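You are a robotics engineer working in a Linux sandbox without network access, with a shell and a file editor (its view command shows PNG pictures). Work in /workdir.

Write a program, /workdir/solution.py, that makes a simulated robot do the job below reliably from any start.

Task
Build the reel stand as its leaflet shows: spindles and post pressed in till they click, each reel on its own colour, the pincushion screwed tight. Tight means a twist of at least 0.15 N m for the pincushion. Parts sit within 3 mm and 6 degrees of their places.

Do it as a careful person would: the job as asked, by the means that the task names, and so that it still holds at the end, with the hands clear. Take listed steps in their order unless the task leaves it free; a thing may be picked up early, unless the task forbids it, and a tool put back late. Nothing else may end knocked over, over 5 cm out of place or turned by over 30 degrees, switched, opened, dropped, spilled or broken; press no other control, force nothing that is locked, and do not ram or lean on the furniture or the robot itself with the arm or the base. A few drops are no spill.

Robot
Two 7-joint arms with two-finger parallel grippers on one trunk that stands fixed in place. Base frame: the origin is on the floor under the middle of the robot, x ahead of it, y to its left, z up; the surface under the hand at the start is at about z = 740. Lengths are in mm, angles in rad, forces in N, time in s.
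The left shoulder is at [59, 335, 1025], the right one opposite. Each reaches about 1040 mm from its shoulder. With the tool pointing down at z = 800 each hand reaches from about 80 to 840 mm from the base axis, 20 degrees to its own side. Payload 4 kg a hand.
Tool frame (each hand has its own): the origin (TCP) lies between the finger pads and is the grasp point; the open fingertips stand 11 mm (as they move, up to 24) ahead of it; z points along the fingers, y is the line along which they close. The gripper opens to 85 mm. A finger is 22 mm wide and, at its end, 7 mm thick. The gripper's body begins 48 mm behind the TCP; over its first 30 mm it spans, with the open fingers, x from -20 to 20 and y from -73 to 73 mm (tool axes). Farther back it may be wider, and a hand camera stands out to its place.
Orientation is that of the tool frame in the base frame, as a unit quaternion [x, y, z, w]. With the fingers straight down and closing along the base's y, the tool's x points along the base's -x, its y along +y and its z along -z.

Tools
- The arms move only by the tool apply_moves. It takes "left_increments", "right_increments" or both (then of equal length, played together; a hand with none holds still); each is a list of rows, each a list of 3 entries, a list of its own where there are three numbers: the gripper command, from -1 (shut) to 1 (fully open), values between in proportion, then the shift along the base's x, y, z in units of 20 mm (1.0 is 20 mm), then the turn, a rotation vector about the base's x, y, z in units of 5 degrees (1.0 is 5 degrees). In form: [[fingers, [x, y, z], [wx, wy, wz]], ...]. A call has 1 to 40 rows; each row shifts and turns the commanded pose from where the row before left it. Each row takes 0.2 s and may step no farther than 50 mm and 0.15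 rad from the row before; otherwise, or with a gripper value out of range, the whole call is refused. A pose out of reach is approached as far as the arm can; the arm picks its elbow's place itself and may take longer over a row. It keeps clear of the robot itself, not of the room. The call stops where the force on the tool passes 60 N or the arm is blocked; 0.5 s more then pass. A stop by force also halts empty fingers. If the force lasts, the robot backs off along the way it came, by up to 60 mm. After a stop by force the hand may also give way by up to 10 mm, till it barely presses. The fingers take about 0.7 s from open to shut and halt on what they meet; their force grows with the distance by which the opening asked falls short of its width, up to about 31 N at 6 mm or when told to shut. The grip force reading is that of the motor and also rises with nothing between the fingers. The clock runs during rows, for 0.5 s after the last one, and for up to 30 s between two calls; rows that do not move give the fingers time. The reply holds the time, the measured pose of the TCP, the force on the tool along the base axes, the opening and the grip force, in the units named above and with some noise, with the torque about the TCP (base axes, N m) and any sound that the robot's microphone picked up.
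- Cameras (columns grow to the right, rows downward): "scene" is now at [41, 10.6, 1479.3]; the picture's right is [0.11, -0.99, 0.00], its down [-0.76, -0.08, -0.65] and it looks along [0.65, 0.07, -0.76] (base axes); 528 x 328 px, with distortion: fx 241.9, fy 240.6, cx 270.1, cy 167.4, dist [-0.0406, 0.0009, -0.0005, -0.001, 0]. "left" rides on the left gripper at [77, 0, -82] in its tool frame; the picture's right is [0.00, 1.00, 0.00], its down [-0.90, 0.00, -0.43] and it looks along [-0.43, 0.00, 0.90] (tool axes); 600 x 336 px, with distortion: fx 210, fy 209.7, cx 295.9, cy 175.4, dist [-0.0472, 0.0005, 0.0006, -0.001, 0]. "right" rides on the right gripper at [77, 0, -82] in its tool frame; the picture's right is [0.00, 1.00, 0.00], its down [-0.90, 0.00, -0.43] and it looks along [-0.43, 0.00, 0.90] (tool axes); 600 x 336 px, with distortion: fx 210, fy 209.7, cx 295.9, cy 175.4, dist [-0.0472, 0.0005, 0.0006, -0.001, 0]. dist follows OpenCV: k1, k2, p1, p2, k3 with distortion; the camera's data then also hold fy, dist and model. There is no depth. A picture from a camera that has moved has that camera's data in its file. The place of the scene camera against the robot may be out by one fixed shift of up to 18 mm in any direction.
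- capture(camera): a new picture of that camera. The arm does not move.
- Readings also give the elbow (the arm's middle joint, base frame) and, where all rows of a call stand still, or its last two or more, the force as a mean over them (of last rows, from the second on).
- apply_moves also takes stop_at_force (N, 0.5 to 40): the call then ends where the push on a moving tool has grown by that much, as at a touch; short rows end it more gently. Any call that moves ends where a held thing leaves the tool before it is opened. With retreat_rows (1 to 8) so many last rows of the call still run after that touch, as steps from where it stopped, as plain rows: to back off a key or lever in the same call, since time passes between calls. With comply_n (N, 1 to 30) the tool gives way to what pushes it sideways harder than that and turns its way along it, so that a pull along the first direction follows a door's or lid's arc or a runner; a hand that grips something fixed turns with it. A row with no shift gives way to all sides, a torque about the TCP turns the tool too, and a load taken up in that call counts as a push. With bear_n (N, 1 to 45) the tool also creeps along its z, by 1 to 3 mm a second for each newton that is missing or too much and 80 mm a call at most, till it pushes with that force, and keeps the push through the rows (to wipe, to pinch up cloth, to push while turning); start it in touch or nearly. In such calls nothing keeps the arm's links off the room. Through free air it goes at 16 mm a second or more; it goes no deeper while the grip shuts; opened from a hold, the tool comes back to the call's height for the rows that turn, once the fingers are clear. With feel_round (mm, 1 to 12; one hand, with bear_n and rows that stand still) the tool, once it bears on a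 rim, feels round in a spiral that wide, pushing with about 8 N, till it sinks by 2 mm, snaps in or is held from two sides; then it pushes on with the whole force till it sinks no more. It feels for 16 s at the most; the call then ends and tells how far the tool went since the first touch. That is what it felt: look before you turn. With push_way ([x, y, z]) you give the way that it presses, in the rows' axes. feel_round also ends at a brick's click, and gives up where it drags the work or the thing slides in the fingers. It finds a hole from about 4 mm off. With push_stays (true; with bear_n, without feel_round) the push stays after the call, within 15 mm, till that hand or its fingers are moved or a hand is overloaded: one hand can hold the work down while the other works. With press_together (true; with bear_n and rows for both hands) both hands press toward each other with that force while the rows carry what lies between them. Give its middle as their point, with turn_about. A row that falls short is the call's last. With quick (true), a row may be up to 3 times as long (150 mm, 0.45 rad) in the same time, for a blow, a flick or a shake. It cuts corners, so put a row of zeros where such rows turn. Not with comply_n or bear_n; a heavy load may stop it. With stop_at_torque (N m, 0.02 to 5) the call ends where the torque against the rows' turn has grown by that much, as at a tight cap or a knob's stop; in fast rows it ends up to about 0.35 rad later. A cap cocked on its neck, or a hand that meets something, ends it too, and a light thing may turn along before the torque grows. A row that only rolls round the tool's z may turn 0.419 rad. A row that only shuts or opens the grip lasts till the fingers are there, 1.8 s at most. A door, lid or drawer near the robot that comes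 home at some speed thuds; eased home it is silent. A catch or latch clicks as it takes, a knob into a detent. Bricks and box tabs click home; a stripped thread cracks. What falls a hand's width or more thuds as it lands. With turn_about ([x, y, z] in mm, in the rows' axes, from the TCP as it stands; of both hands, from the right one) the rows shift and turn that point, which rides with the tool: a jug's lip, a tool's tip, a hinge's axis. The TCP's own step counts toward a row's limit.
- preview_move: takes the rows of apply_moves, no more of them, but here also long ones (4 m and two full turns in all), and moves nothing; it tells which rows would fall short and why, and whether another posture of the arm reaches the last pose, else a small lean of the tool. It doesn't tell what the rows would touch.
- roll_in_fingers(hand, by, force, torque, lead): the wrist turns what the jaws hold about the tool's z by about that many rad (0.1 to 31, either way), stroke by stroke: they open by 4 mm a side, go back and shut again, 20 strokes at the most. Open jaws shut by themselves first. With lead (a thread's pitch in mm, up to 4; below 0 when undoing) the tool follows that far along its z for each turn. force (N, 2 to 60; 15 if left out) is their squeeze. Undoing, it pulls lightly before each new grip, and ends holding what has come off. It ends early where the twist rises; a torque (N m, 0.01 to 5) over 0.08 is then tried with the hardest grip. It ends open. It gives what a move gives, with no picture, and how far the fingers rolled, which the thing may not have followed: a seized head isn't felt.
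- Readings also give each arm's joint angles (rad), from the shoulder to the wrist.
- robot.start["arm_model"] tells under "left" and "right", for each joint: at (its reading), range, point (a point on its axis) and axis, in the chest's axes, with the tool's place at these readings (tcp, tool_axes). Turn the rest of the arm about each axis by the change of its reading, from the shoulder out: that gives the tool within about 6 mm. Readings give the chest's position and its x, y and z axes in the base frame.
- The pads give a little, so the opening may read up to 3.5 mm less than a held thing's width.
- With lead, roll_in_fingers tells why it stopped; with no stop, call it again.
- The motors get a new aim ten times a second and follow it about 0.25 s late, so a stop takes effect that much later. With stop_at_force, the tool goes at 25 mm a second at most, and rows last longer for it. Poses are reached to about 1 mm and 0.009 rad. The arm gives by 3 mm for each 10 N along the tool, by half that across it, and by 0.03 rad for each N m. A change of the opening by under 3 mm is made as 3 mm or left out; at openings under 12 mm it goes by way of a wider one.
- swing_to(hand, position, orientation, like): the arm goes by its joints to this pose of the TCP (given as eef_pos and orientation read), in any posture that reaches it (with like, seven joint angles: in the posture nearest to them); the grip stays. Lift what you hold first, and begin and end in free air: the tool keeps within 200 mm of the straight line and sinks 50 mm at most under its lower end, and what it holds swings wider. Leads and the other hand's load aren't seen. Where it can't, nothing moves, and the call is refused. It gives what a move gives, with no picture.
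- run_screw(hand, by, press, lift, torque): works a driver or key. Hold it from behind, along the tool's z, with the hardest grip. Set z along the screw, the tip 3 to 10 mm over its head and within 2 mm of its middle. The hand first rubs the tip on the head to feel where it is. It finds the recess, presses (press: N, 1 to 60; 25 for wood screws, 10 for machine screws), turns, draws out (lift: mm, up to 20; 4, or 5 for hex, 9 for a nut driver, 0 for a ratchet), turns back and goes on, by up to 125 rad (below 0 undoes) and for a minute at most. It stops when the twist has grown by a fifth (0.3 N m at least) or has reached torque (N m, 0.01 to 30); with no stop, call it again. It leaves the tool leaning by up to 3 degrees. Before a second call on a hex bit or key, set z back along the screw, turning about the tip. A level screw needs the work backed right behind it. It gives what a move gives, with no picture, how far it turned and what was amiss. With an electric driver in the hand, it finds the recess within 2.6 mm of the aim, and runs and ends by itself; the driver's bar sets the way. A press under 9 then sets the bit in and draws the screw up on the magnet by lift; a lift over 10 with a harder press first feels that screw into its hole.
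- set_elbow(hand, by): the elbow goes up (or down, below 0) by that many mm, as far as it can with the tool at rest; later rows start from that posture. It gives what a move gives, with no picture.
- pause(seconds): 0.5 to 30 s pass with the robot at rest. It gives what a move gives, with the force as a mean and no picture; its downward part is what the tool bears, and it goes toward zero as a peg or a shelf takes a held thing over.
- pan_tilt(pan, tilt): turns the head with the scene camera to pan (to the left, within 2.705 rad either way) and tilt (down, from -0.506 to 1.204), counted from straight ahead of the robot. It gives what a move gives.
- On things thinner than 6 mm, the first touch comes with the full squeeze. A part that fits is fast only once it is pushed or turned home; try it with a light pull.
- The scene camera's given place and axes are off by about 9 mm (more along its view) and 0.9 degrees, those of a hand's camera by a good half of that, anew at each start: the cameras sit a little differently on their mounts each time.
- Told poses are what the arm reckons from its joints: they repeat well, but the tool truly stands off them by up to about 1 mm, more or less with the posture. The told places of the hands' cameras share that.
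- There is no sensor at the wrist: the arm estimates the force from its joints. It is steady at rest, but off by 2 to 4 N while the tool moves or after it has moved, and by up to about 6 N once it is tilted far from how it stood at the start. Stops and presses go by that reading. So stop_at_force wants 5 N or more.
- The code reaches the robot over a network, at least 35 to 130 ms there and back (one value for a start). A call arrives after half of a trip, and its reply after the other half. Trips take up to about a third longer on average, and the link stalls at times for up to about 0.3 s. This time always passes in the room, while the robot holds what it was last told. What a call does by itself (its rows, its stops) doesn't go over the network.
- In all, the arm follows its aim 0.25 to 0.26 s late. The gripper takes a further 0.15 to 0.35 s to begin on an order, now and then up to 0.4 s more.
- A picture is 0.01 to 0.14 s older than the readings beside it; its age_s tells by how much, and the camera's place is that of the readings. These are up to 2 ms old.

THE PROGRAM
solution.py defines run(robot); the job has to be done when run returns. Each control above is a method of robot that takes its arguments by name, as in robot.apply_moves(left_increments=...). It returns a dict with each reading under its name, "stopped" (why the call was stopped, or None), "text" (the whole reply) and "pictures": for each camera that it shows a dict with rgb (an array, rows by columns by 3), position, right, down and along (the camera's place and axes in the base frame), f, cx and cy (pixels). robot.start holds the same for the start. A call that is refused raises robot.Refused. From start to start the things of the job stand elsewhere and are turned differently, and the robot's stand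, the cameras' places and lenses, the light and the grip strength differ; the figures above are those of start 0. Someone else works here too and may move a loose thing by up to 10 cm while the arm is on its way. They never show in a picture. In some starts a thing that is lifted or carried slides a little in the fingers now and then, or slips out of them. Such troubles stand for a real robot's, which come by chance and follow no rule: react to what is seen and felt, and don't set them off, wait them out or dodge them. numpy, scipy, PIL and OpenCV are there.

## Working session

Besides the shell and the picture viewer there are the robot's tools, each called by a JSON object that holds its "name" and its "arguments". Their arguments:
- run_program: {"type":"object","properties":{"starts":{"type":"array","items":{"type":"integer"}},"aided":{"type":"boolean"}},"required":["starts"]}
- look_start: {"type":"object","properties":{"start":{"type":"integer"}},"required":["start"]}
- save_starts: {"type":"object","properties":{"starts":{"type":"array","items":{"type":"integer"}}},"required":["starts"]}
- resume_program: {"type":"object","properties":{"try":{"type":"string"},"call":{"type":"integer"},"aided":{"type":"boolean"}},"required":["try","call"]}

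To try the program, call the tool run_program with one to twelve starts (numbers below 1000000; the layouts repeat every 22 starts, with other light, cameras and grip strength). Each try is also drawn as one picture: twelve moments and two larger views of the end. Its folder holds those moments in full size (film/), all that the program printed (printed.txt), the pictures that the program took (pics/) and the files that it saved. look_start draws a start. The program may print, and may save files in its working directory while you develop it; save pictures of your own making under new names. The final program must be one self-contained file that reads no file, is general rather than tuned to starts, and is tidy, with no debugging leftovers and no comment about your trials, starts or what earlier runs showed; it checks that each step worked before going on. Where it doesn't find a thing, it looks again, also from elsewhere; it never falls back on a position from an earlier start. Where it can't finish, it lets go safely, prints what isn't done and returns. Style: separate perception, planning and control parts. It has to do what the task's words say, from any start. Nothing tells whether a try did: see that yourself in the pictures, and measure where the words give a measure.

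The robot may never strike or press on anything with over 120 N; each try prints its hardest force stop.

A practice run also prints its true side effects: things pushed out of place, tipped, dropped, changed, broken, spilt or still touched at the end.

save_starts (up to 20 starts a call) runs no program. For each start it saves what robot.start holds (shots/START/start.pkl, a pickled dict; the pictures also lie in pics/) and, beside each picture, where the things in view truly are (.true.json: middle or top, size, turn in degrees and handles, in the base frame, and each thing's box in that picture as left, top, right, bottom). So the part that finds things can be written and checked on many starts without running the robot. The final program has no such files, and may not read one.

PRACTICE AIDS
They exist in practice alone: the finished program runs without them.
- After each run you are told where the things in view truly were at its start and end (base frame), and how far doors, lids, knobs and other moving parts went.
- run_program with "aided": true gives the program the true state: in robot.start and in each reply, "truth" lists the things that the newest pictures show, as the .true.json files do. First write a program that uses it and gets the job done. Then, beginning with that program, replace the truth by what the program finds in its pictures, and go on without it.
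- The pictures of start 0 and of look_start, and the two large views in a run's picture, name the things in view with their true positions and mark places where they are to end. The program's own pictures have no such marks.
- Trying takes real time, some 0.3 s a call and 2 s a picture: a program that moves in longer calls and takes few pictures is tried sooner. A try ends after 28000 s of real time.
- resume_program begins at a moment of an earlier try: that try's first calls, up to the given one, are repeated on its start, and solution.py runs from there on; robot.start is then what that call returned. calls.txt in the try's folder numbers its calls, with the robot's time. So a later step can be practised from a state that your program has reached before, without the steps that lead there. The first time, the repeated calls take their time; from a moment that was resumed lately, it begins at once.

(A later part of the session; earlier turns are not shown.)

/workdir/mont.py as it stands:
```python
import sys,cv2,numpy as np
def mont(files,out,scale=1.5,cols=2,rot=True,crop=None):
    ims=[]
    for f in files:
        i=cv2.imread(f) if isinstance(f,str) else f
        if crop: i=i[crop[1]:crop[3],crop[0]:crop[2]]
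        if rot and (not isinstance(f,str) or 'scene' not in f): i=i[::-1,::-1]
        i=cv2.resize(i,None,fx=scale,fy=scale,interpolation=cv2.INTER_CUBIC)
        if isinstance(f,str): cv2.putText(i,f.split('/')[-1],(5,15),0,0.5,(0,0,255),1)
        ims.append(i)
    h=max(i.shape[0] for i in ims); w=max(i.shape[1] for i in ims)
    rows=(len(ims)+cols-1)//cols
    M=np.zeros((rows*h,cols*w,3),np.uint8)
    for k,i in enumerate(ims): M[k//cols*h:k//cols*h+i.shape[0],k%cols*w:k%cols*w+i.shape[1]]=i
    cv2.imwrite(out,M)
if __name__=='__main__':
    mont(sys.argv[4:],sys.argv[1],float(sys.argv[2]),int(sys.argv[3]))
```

View /workdir/v/a.png

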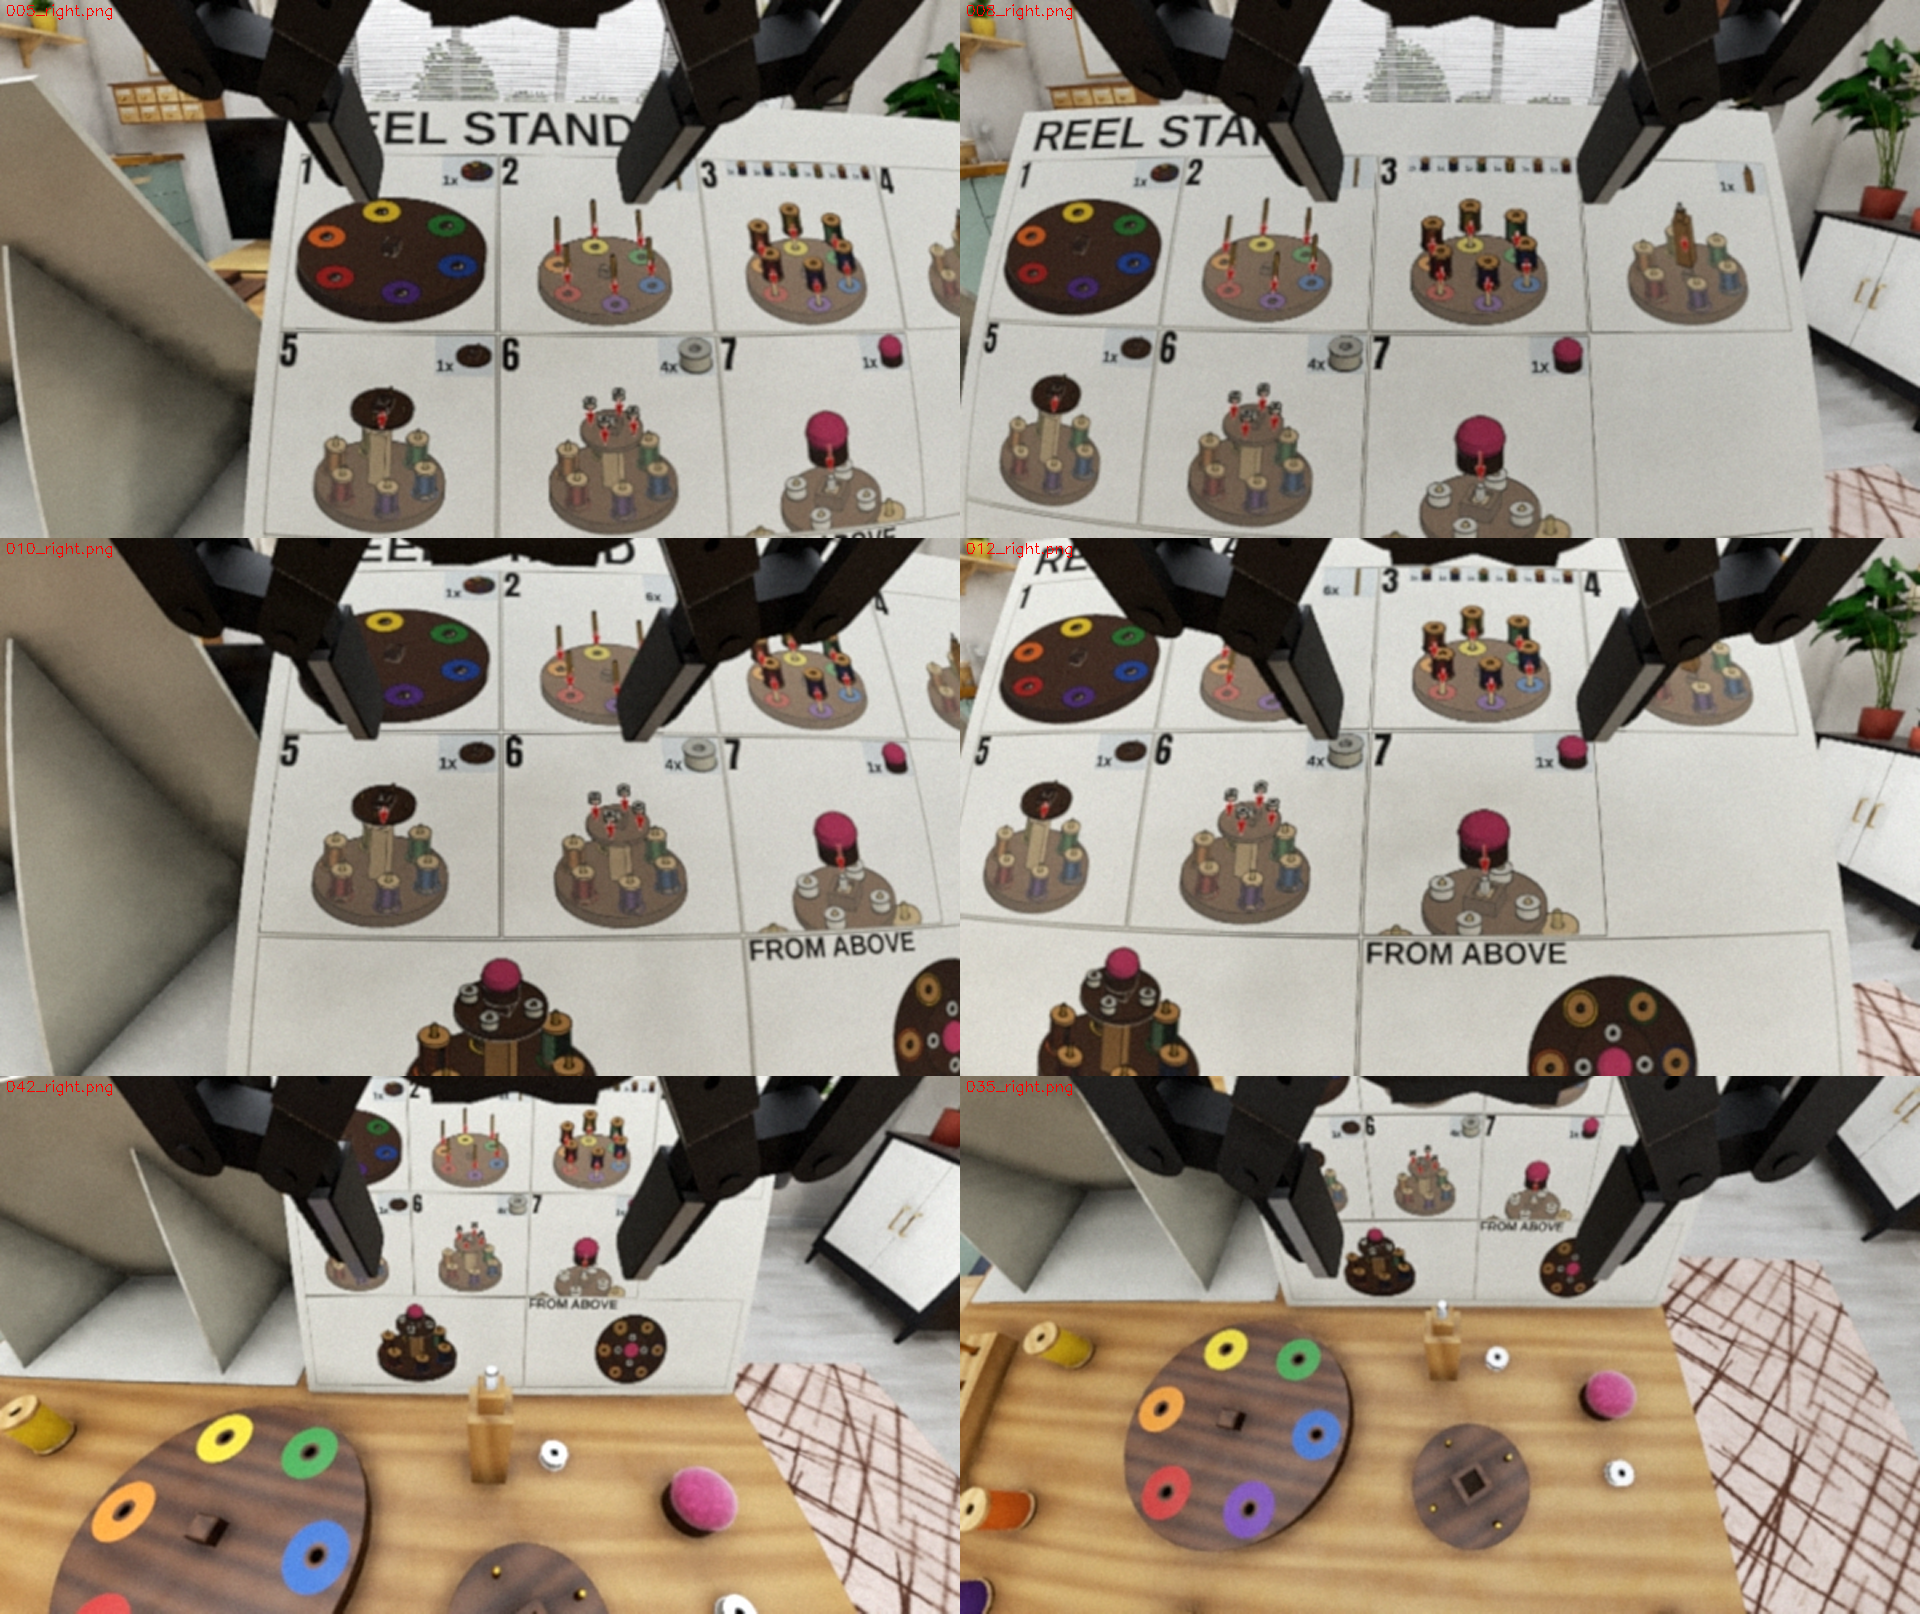

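```bash
cd /workdir; python3 - <<'EOF'
import json,pickle,numpy as np
zs=set()
for i in range(22):
    s=pickle.load(open(f'shots/{i}/start.pkl','rb'))
    for c in ['scene','left','right']:
        for t in json.load(open(f'shots/{i}/pics/000_{c}.true.json'))['things']:
            zs.add((t['name'].split()[-1],tuple(t['size']),tuple(t['foot_top_z']),t['tilt']))
    print(i,s['left_joint angles'],s['right_joint angles'],s['left_orientation'],s['right_orientation'], s['pictures']['left']['cx'],s['pictures']['left']['dist'],s['pictures']['right']['cx'])
for z in sorted(zs): print(z)
m=s['arm_model']['left']; P=np.array(m['point']); print(np.linalg.norm(P[3]-P[1]),np.linalg.norm(P[5]-P[3]),np.linalg.norm(P[5]-m['tcp']))
EOF
cat > explore.py <<'EOF'
import numpy as np, pickle, cv2
from scipy.spatial.transform import Rotation as Rot
FLIP = Rot.from_quat([1,0,0,0])
class Arm:
    def __init__(s, robot, name):
        s.r=robot; s.n=name; s.grip=1.0
        s.upd(robot.start)
    def upd(s, rep):
        s.rep=rep
        s.p=np.array(rep[s.n+'_eef_pos'],float); s.R=Rot.from_quat(rep[s.n+'_orientation'])
    def show(s,tag=''):
        rep=s.rep; n=s.n
        print(tag,n,'t',rep['t'],rep['stopped'],s.p,'F',rep[n+'_ft_force'],'T',rep[n+'_torque'],'w',rep[n+'_gripper_width'],rep[n+'_grasp_force'],rep[n+'_joint angles'],rep[n+'_elbow'])
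        known=('t:','left_','right_','chest','head','left joints','right joints')
        for l in rep['text'].split('\n'):
            if not l.startswith(known): print('     >>',l)
    def rows(s,rows,**kw):
        rep=s.r.apply_moves(**{s.n+'_increments':rows},**kw); s.upd(rep); return rep
    def goto(s,p,R,step=45,grip=None,**kw):
        if grip is not None: s.grip=grip
        d=np.array(p,float)-s.p; w=(R*s.R.inv()).as_rotvec()
        n=int(max(1,np.ceil(np.linalg.norm(d)/step),np.ceil(np.linalg.norm(w)/0.14)))
        s.rows([[s.grip,list(d/n/20),list(np.degrees(w)/n/5)]]*n,**kw)
        s.show('err %s %s'%(np.round(s.p-p,1),np.round(np.degrees((s.R*R.inv()).as_rotvec()),2)))
    def flip(s):
        z=s.R.apply([0,0,1])
        s.rows([[s.grip,[0,0,0],list(z*20/5)]]*9); s.show('flip')
def ori(yaw=0,pitch=0):
    return Rot.from_euler('z',yaw,degrees=True)*Rot.from_euler('y',-pitch,degrees=True)*FLIP
EOF
cat explore.py > solution.py; cat >> solution.py <<'EOF'
def run(robot):
    L=Arm(robot,'left'); R=Arm(robot,'right')
    shots=[]
    def cap(A):
        c=A.n
        r=robot.capture(camera=c); p=r['pictures'][c]; p['cam']=c
        p['tcp']=A.p.copy(); p['quat']=A.R.as_quat(); shots.append(p)
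    L.flip(); R.flip()
    R.goto([560,-250,1020],ori(0,25)); cap(R)
    L.goto([560,250,1020],ori(0,25)); cap(L)
    R.goto([500,-400,1020],ori(0,25))
    for p,y,t in [([660,20,950],-25,25),([680,20,850],-25,25),([690,40,850],-70,30),([680,-20,850],20,35),([740,0,850],-25,45),([610,60,850],-25,5),([690,60,830],-100,30),([640,330,900],0,25),([700,330,880],-60,25),([700,300,880],60,25)]:
        L.goto(p,ori(y,t)); cap(L)
    L.goto([500,400,1020],ori(0,25))
    for p,y,t in [([660,-20,1000],25,25),([660,-20,860],25,25),([660,-20,860],70,30),([660,-20,860],-10,35),([660,-20,980],25,25),([720,-190,960],0,25),([720,-190,930],0,10),([740,-220,930],50,20),([740,-150,930],-50,20),([650,-214,830],0,25),([620,-214,800],0,10),([700,-330,830],0,20),([680,-280,800],-40,10)]:
        R.goto(p,ori(y,t)); cap(R)
    R.goto([500,-400,1020],ori(0,25))
    pickle.dump(shots,open('shots3.pkl','wb'))
EOF
```

```text
0 [-0.14, 0.305, -0.424, 1.457, 0.126, 1.403, 2.848] [-0.093, 0.557, -0.738, 1.382, 0.374, 1.344, 2.489] [-0.002, 1.0, 0.0, 0.002] [0.0, 1.0, 0.0, 0.001] 295.9 [-0.0472  0.0005  0.0006 -0.001   0.    ] 295.9
1 [-0.752, 0.543, -1.326, 1.607, 0.532, 1.414, 2.513] [-0.049, 0.339, -0.703, 1.489, 0.22, 1.393, 2.477] [0.0, 1.0, 0.0, 0.001] [0.0, 1.0, 0.001, 0.001] 295.9 [-0.0472  0.0005  0.0006 -0.001   0.    ] 295.9
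2 [-0.201, 0.384, -0.541, 1.6, 0.208, 1.216, 2.761] [-0.173, 0.545, -0.841, 1.358, 0.403, 1.412, 2.487] [0.0, 1.0, 0.0, 0.0] [-0.001, 1.0, 0.0, 0.001] 295.9 [-0.0472  0.0005  0.0006 -0.001   0.    ] 295.9
3 [0.531, 0.475, 0.853, 1.573, -0.372, 1.265, -2.761] [-0.077, 0.325, -0.737, 1.424, 0.216, 1.473, 2.489] [-0.001, 1.0, -0.001, 0.0] [0.0, 1.0, 0.001, 0.001] 295.9 [-0.0472  0.0005  0.0006 -0.001   0.    ] 295.9
4 [-0.623, 0.855, -1.374, 1.429, 0.834, 1.517, 2.429] [-0.298, 0.571, -0.97, 1.447, 0.471, 1.37, 2.45] [0.0, 1.0, 0.0, 0.0] [0.0, 1.0, 0.0, 0.0] 295.9 [-0.0472  0.0005  0.0006 -0.001   0.    ] 295.9
5 [-0.293, 0.396, -0.742, 1.433, 0.267, 1.414, 2.691] [-0.037, 0.358, -0.723, 1.463, 0.237, 1.408, 2.45] [0.0, 1.0, 0.0, 0.0] [0.0, 1.0, 0.0, 0.0] 295.9 [-0.0472  0.0005  0.0006 -0.001   0.    ] 295.9
6 [0.082, 0.548, 0.723, 1.401, -0.363, 1.328, -2.491] [0.667, 0.297, -0.106, 1.492, 0.031, 1.356, 2.367] [0.0, 1.0, 0.0, 0.0] [0.0, 1.0, 0.0, 0.0] 295.9 [-0.0472  0.0005  0.0006 -0.001   0.    ] 295.9
7 [0.515, 0.51, 1.051, 1.447, -0.442, 1.438, -2.604] [0.005, 0.609, -0.696, 1.332, 0.384, 1.337, 2.44] [0.0, 1.0, 0.0, 0.0] [0.0, 1.0, 0.001, -0.001] 295.9 [-0.0472  0.0005  0.0006 -0.001   0.    ] 295.9
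8 [0.34, 0.358, 0.646, 1.41, -0.211, 1.442, -2.841] [0.407, 0.408, -0.281, 1.26, 0.11, 1.491, 2.468] [-0.001, 1.0, 0.002, 0.001] [0.0, 1.0, 0.0, 0.0] 295.9 [-0.0472  0.0005  0.0006 -0.001   0.    ] 295.9
9 [0.572, 0.286, 1.087, 1.613, -0.257, 1.398, -2.597] [0.648, 0.326, -0.136, 1.578, 0.045, 1.241, 2.349] [0.001, 1.0, 0.0, 0.001] [0.001, 1.0, 0.0, 0.0] 295.9 [-0.0472  0.0005  0.0006 -0.001   0.    ] 295.9
10 [-0.641, 0.456, -1.155, 1.52, 0.417, 1.438, 2.611] [-0.101, 0.595, -0.777, 1.408, 0.419, 1.307, 2.443] [0.0, 1.0, -0.001, 0.0] [0.0, 1.0, 0.0, 0.0] 295.9 [-0.0472  0.0005  0.0006 -0.001   0.    ] 295.9
11 [0.581, 0.476, 1.086, 1.539, -0.429, 1.382, -2.606] [0.188, 0.625, -0.532, 1.196, 0.307, 1.398, 2.454] [-0.001, 1.0, -0.001, 0.002] [0.0, 1.0, 0.0, 0.0] 295.9 [-0.0472  0.0005  0.0006 -0.001   0.    ] 295.9
12 [-0.581, 0.515, -1.073, 1.401, 0.45, 1.485, 2.665] [-0.026, 0.344, -0.703, 1.422, 0.222, 1.457, 2.468] [-0.002, 1.0, 0.0, 0.001] [-0.001, 1.0, -0.001, 0.0] 295.9 [-0.0472  0.0005  0.0006 -0.001   0.    ] 295.9
13 [0.429, 0.368, 0.85, 1.573, -0.283, 1.33, -2.686] [0.763, 0.34, -0.033, 1.429, 0.012, 1.372, 2.346] [0.0, 1.0, 0.0, 0.0] [0.0, 1.0, 0.0, 0.001] 295.9 [-0.0472  0.0005  0.0006 -0.001   0.    ] 295.9
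14 [0.583, 0.487, 1.063, 1.538, -0.431, 1.368, -2.623] [0.312, 0.398, -0.372, 1.368, 0.143, 1.401, 2.461] [0.001, 1.0, 0.0, 0.002] [0.0, 1.0, 0.0, 0.0] 295.9 [-0.0472  0.0005  0.0006 -0.001   0.    ] 295.9
15 [-0.101, 0.339, -0.422, 1.464, 0.14, 1.37, 2.813] [-0.208, 0.562, -0.848, 1.447, 0.426, 1.321, 2.473] [0.0, 1.0, 0.0, 0.0] [0.0, 1.0, 0.001, 0.001] 295.9 [-0.0472  0.0005  0.0006 -0.001   0.    ] 295.9
16 [0.501, 0.489, 0.805, 1.464, -0.354, 1.337, -2.813] [0.34, 0.382, -0.332, 1.302, 0.122, 1.475, 2.482] [0.0, 1.0, 0.001, 0.001] [0.0, 1.0, 0.0, 0.0] 295.9 [-0.0472  0.0005  0.0006 -0.001   0.    ] 295.9
17 [0.513, 0.543, 1.08, 1.468, -0.478, 1.417, -2.562] [-0.024, 0.559, -0.7, 1.288, 0.351, 1.415, 2.491] [0.0, 1.0, 0.0, 0.0] [0.0, 1.0, 0.002, 0.0] 295.9 [-0.0472  0.0005  0.0006 -0.001   0.    ] 295.9
18 [-0.895, 0.44, -0.049, 1.487, 0.021, 1.216, -2.295] [-0.183, 0.312, -0.812, 1.501, 0.227, 1.424, 2.503] [0.001, 1.0, 0.0, 0.0] [0.0, 1.0, 0.001, 0.001] 295.9 [-0.0472  0.0005  0.0006 -0.001   0.    ] 295.9
19 [-0.124, 0.384, -0.501, 1.496, 0.187, 1.311, 2.744] [-0.134, 0.318, -0.782, 1.45, 0.222, 1.466, 2.496] [-0.002, 1.0, 0.0, -0.001] [0.0, 1.0, 0.0, 0.0] 295.9 [-0.0472  0.0005  0.0006 -0.001   0.    ] 295.9
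20 [-0.082, 0.311, -0.37, 1.44, 0.113, 1.412, 2.854] [0.344, 0.415, -0.372, 1.286, 0.147, 1.464, 2.436] [0.001, 1.0, 0.0, 0.001] [0.002, 1.0, 0.002, 0.001] 295.9 [-0.0472  0.0005  0.0006 -0.001   0.    ] 295.9
21 [-0.691, 0.815, -1.419, 1.412, 0.801, 1.569, 2.48] [0.01, 0.524, -0.611, 1.278, 0.295, 1.429, 2.543] [0.001, 1.0, -0.001, 0.0] [0.001, 1.0, -0.001, 0.001] 295.9 [-0.0472  0.0005  0.0006 -0.001   0.    ] 295.9
('base', (210.0, 210.0, 37.0), (740.0, 777.0), 0)
('bobbin', (21.0, 21.0, 12.0), (740.0, 751.0), 0)
('disc', (104.0, 104.0, 24.0), (740.0, 763.0), 0)
('reel', (36.0, 36.0, 46.0), (740.0, 786.0), 0)
('spindle', (8.0, 8.0, 75.0), (746.0, 821.0), 0)
420.8687325045661 314.3636429360113 309.50042003202515
```

{"name": "run_program", "arguments": {"starts": [0]}}

```text
start 0: the program ran to its end; ended at 69 s after 55 calls; force stops 0; side effects: none; picture: runs/005_start0/film.png
truly, at the start (base frame, mm): reel stand base middle [714.0, 2.0, 758.0], turned -97.0 degrees; red cotton reel middle [730.0, 418.0, 763.0], turned 61.0 degrees; orange cotton reel middle [625.0, 213.0, 763.0], turned -164.0 degrees; yellow cotton reel middle [786.0, 221.0, 763.0], turned 83.0 degrees; green cotton reel middle [592.0, 404.0, 763.0], turned 150.0 degrees; blue cotton reel middle [544.0, 16.0, 763.0], turned -12.0 degrees; purple cotton reel middle [546.0, 228.0, 763.0], turned 125.0 degrees; bobbin disc middle [666.0, -214.0, 752.0], turned 122.0 degrees; bobbin middle [673.0, -348.0, 746.0], turned -139.0 degrees; bobbin middle [546.0, -139.0, 746.0], turned 64.0 degrees; bobbin middle [784.0, -243.0, 746.0], turned -34.0 degrees; bobbin middle [554.0, -372.0, 746.0], turned -103.0 degrees; spindle middle [578.0, 307.0, 783.0], turned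 -83.0 degrees; spindle middle [618.0, 312.0, 783.0], turned -83.0 degrees; spindle middle [658.0, 316.0, 783.0], turned -83.0 degrees; spindle middle [698.0, 321.0, 783.0], turned -83.0 degrees
truly, at the end (base frame, mm): reel stand base middle [714.0, 2.0, 758.0], turned -97.0 degrees; red cotton reel middle [730.0, 418.0, 763.0], turned 61.0 degrees; orange cotton reel middle [625.0, 213.0, 763.0], turned -164.0 degrees; yellow cotton reel middle [786.0, 221.0, 763.0], turned 83.0 degrees; green cotton reel middle [592.0, 404.0, 763.0], turned 150.0 degrees; blue cotton reel middle [544.0, 16.0, 763.0], turned -12.0 degrees; purple cotton reel middle [546.0, 228.0, 763.0], turned 125.0 degrees; bobbin disc middle [666.0, -214.0, 752.0], turned 122.0 degrees; bobbin middle [673.0, -348.0, 746.0], turned -139.0 degrees; bobbin middle [546.0, -139.0, 746.0], turned 64.0 degrees; bobbin middle [784.0, -243.0, 746.0], turned -34.0 degrees; bobbin middle [554.0, -372.0, 746.0], turned -103.0 degrees; spindle middle [578.0, 307.0, 783.0], turned -83.0 degrees; spindle middle [618.0, 312.0, 783.0], turned -83.0 degrees; spindle middle [658.0, 316.0, 783.0], turned -83.0 degrees; spindle middle [698.0, 321.0, 783.0], turned -83.0 degrees
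[246.0, -7.0, 1221.1]
err [-0.9  0.2  0.6] [0.05 0.13 0.31] right t 46.2 None [659.1 -19.8 860.6] F [-1.5, -0.6, 1.1] T [0.35, -0.11, -0.11] w 85.0 0.0 [0.771, 1.021, 1.004, 1.36, -1.424, 1.253, 1.709] [324.9, -84.1, 1240.1]
err [ 0.4  0.3 -0.6] [ 0.06 -0.31 -0.2 ] right t 49.2 None [660.4 -19.7 859.4] F [-0.8, -1.3, 2.6] T [0.21, 0.23, 0.07] w 85.0 0.1 [1.307, 1.255, 1.44, 1.494, -1.227, 0.855, -0.037] [175.1, 54.9, 1148.9]
err [ 0.4  0.2 -0.3] [-0.33  0.44  0.03] right t 50.9 None [660.4 -19.8 979.7] F [0.3, -1.7, 4.1] T [0.21, 0.5, 0.03] w 85.0 0.0 [1.07, 0.92, 1.312, 1.293, -1.117, 1.183, 0.614] [231.0, -38.1, 1275.0]
err [-0.7 -0.2  0.4] [ 0.36 -0.18 -0.04] right t 52.8 None [ 719.3 -190.2  960.4] F [-1.3, 0.5, 2.5] T [0.09, 0.08, 0.02] w 85.0 0.1 [0.86, 0.981, 1.381, 1.339, -1.148, 1.148, 0.456] [298.1, -69.1, 1254.1]
err [0.2 0.4 0.4] [-0.34 -0.33 -0.03] right t 53.9 None [ 720.2 -189.6  930.4] F [-1.5, -1.5, 1.3] T [0.24, -0.16, 0.06] w 85.0 0.0 [0.658, 1.073, 1.29, 0.976, -1.051, 1.461, 0.264] [361.0, -110.0, 1219.8]
err [-0.4  0.2 -0.6] [-0.1   0.24  0.34] right t 56.0 None [ 739.6 -219.8  929.4] F [-3.5, -1.4, 2.1] T [0.24, -0.28, -0.12] w 85.0 0.1 [0.454, 0.993, 1.063, 1.044, -1.161, 1.401, 1.325] [383.1, -181.9, 1250.1]
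err [-0.2  0.5 -0.8] [-0.13 -0.15 -0.11] right t 59.4 None [ 739.8 -149.5  929.2] F [0.6, -1.4, 1.1] T [0.16, 0.15, -0.23] w 85.0 0.1 [0.738, 1.229, 1.501, 0.721, -1.025, 1.55, -0.85] [361.8, -70.0, 1160.2]
err [ 0.3 -0.1  0.4] [-0.25  0.18  0.06] right t 61.5 None [ 650.3 -214.1  830.4] F [1.0, -0.5, 0.7] T [0.23, 0.32, -0.01] w 85.0 0.0 [0.641, 0.759, 0.623, 1.751, -0.838, 0.415, 0.475] [298.1, -159.9, 1326.6]
err [-0.1 -0.5 -0.8] [ 0.36  0.13 -0.2 ] right t 62.9 None [ 619.9 -214.5  799.2] F [0.5, -1.1, 1.4] T [0.21, 0.19, -0.09] w 85.0 0.0 [0.616, 0.862, 0.682, 1.588, -0.721, 0.766, 0.34] [327.2, -150.1, 1295.8]
err [0.5 0.7 0.6] [-0.23 -0.04 -0.04] right t 64.3 None [ 700.5 -329.3  830.6] F [-0.7, 0.8, 1.4] T [0.0, 0.11, -0.11] w 85.0 0.0 [0.356, 0.843, 0.627, 1.515, -0.792, 0.661, 0.595] [358.9, -226.1, 1302.2]
err [-0.1 -0.5 -0.2] [ 0.12 -0.3  -0.12] right t 66.2 None [ 679.9 -280.5  799.8] F [-0.2, -0.7, 1.2] T [0.11, 0.05, 0.04] w 85.0 0.0 [0.578, 1.045, 0.913, 1.325, -0.785, 1.0, -0.318] [371.1, -137.0, 1232.2]
err [ 0.6  0.2 -0.1] [-0.09  0.18 -0.14] right t 69.0 None [ 500.6 -399.8 1019.9] F [-1.6, -1.4, 2.2] T [0.29, -0.07, 0.04] w 85.0 0.0 [0.695, 0.115, 1.023, 1.977, -0.344, 0.712, 0.518] [107.0, -302.0, 1442.0]
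```

```bash
cd /workdir; cut -c1-260 runs/005_start0/printed.txt | head -20; python3 - <<'EOF'
import pickle,cv2
from mont import mont
S=pickle.load(open('runs/005_start0/shots3.pkl','rb'))
ims=[s['rgb'][:,:,::-1].copy() for s in S]
for k,i in enumerate(ims): cv2.putText(i,str(k),(5,15),0,0.5,(0,0,255),1)
mont(ims[:12],'v/a.png',1.0,3,rot=False); mont(ims[12:],'v/b.png',1.0,3,rot=False)
EOF
```

```text
flip left t 3.1 None [ 477.9  258.7 1066.4] F [0.2, -0.6, -0.3] T [0.25, 0.08, -0.02] w 85.0 0.1 [-0.492, 1.087, -2.054, 1.45, 1.094, 2.049, 3.06] [378.9, 518.1, 1224.9]
     >> left hand out of reach, approached as far as the arm can: row 4 (row 4: joint 6, 7 at its end (1 is at the shoulder); short by 1.0 mm and 0.279 rad)
flip right t 5.9 None [ 517.2 -165.1 1006.7] F [0.6, -1.6, -0.1] T [0.18, 0.05, -0.07] w 85.0 0.1 [1.077, 0.85, 1.55, 1.435, -0.855, 1.641, 0.375] [221.8, -53.1, 1298.1]
err [ 0.4 -0.4 -0.3] [0.29 0.29 0.3 ] right t 7.3 None [ 560.4 -250.4 1019.7] F [-0.4, 1.8, 1.8] T [-0.05, 0.23, -0.41] w 85.0 0.0 [1.19, 0.733, 1.707, 1.813, -1.011, 1.147, 0.719] [177.9, -69.2, 1333.2]
err [-83.    7.6  45.4] [-25.53  15.59 113.24] left t 8.1 None [ 477.   257.6 1065.4] F [0.3, -1.7, -0.4] T [0.46, 0.09, 0.04] w 85.0 0.0 [-0.49, 1.089, -2.053, 1.456, 1.094, 2.047, 3.063] [380.0, 517.0, 1225.0]
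     >> left hand out of reach, approached as far as the arm can: row 1 (row 1: joint 6, 7 at its end (1 is at the shoulder); short by 6.0 mm and 0.122 rad)
err [-0.6 -0.4  0.4] [-0.31 -0.07 -0.19] right t 9.7 None [ 499.4 -400.4 1020.4] F [1.0, -0.6, 0.3] T [0.17, 0.3, -0.17] w 85.0 0.0 [1.002, 0.51, 1.758, 1.988, -0.922, 1.058, 1.093] [185.1, -159.1, 1389.1]
err [-183.   236.7  114.2] [-23.51  22.64 137.57] left t 10.5 None [ 477.   256.7 1064.2] F [0.6, -0.5, -0.4] T [0.23, 0.15, 0.02] w 85.0 0.0 [-0.489, 1.089, -2.051, 1.457, 1.094, 2.046, 3.061] [380.0, 516.8, 1223.9]
     >> left hand out of reach, approached as far as the arm can: row 1 (row 1: joint 6, 7 at its end (1 is at the shoulder); short by 17.0 mm and 0.122 rad)
err [-202.8  235.5  213.2] [-23.86  22.5  136.98] left t 11.3 None [ 477.2  255.5 1063.2] F [0.1, -0.3, 0.0] T [0.22, 0.09, 0.11] w 85.0 0.1 [-0.489, 1.091, -2.053, 1.468, 1.1, 2.04, 3.063] [380.0, 516.8, 1223.9]
     >> left hand out of reach, approached as far as the arm can: row 1 (row 1: joint 6, 7 at its end (1 is at the shoulder); short by 20.0 mm and 0.122 rad)
err [ 0.5 -0.6 -0.2] [-0.26 -0.17 -0.32] left t 16.5 None [690.5  39.4 849.8] F [1.3, 0.5, -0.2] T [0.01, 0.34, 0.01] w 85.0 0.1 [-0.218, 1.215, -1.182, 1.21, 0.857, 0.873, 0.466] [441.2, 423.9, 1177.1]
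err [ 0.  -0.1  0.1] [-0.14 -0.02  0.36] left t 19.6 None [680.  -20.1 850.1] F [0.3, 0.2, -1.3] T [0.14, 0.19, -0.08] w 85.0 0.0 [0.89, 0.969, 0.328, 1.169, 0.389, 0.77, -1.34] [283.1, 63.0, 1261.9]
err [0.4 0.4 0.6] [ 0.08  0.05 -0.22] left t 21.7 None [7.404e+02 4.000e-01 8.506e+02] F [1.1, -1.2, -1.1] T [0.28, 0.33, -0.04] w 85.0 0.0 [0.485, 0.866, 0.056, 1.515, 0.764, -0.035, -0.801] [346.1, 185.0, 1297.0]
err [-0.7 -0.4 -0.2] [-0.01 -0.28  0.02] left t 23.5 None [609.3  59.6 849.8] F [0.5, -1.6, 0.0] T [0.39, 0.04, 0.09] w 85.0 0.1 [0.286, 0.857, -0.34, 1.243, 0.314, 1.0, -0.229] [365.0, 245.8, 1301.9]
err [ 0.7 -0.8 -1. ] [ 0.33  0.19 -0.14] left t 26.3 None [690.7  59.2 829. ] F [-0.4, -1.0, -0.2] T [0.31, -0.01, 0.06] w 85.0 0.0 [-0.087, 1.26, -0.92, 0.81, 0.367, 1.215, 1.353] [457.0, 373.0, 1158.0]
err [0.1 0.2 0.3] [ 0.11 -0.18  0.02] left t 30.3 None [640.1 330.2 900.3] F [0.3, -1.0, -1.0] T [0.23, 0.1, -0.04] w 85.0 0.0 [-0.094, 0.536, -0.134, 1.759, 0.182, 0.415, -0.157] [273.1, 355.9, 1386.9]
err [-0.1 -0.3  1.3] [ 0.12 -0.28  0.05] left t 32.6 None [699.9 329.7 881.3] F [0.8, -0.7, 0.1] T [0.19, 0.19, -0.1] w 85.0 0.1 [-0.55, 0.956, -0.77, 1.227, 0.264, 0.93, 1.012] [346.9, 514.1, 1271.0]
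err [-0.1  0.9 -0.6] [-0.19 -0.17 -0.1 ] left t 37.0 None [699.9 300.9 879.4] F [-0.8, -0.5, -0.5] T [0.23, -0.18, -0.15] w 85.0 0.1 [0.463, 0.862, 0.452, 1.23, 0.084, 0.946, -1.274] [349.9, 192.1, 1297.2]
err [-0.2 -0.8  0.4] [0.29 0.4  0.3 ] left t 40.3 None [ 499.8  399.2 1020.4] F [0.3, -1.1, -1.3] T [0.37, -0.02, -0.08] w 85.0 0.1 [-0.504, 0.103, -0.314, 1.943, -0.07, 0.679, 0.239] [93.3, 354.8, 1444.0]
```

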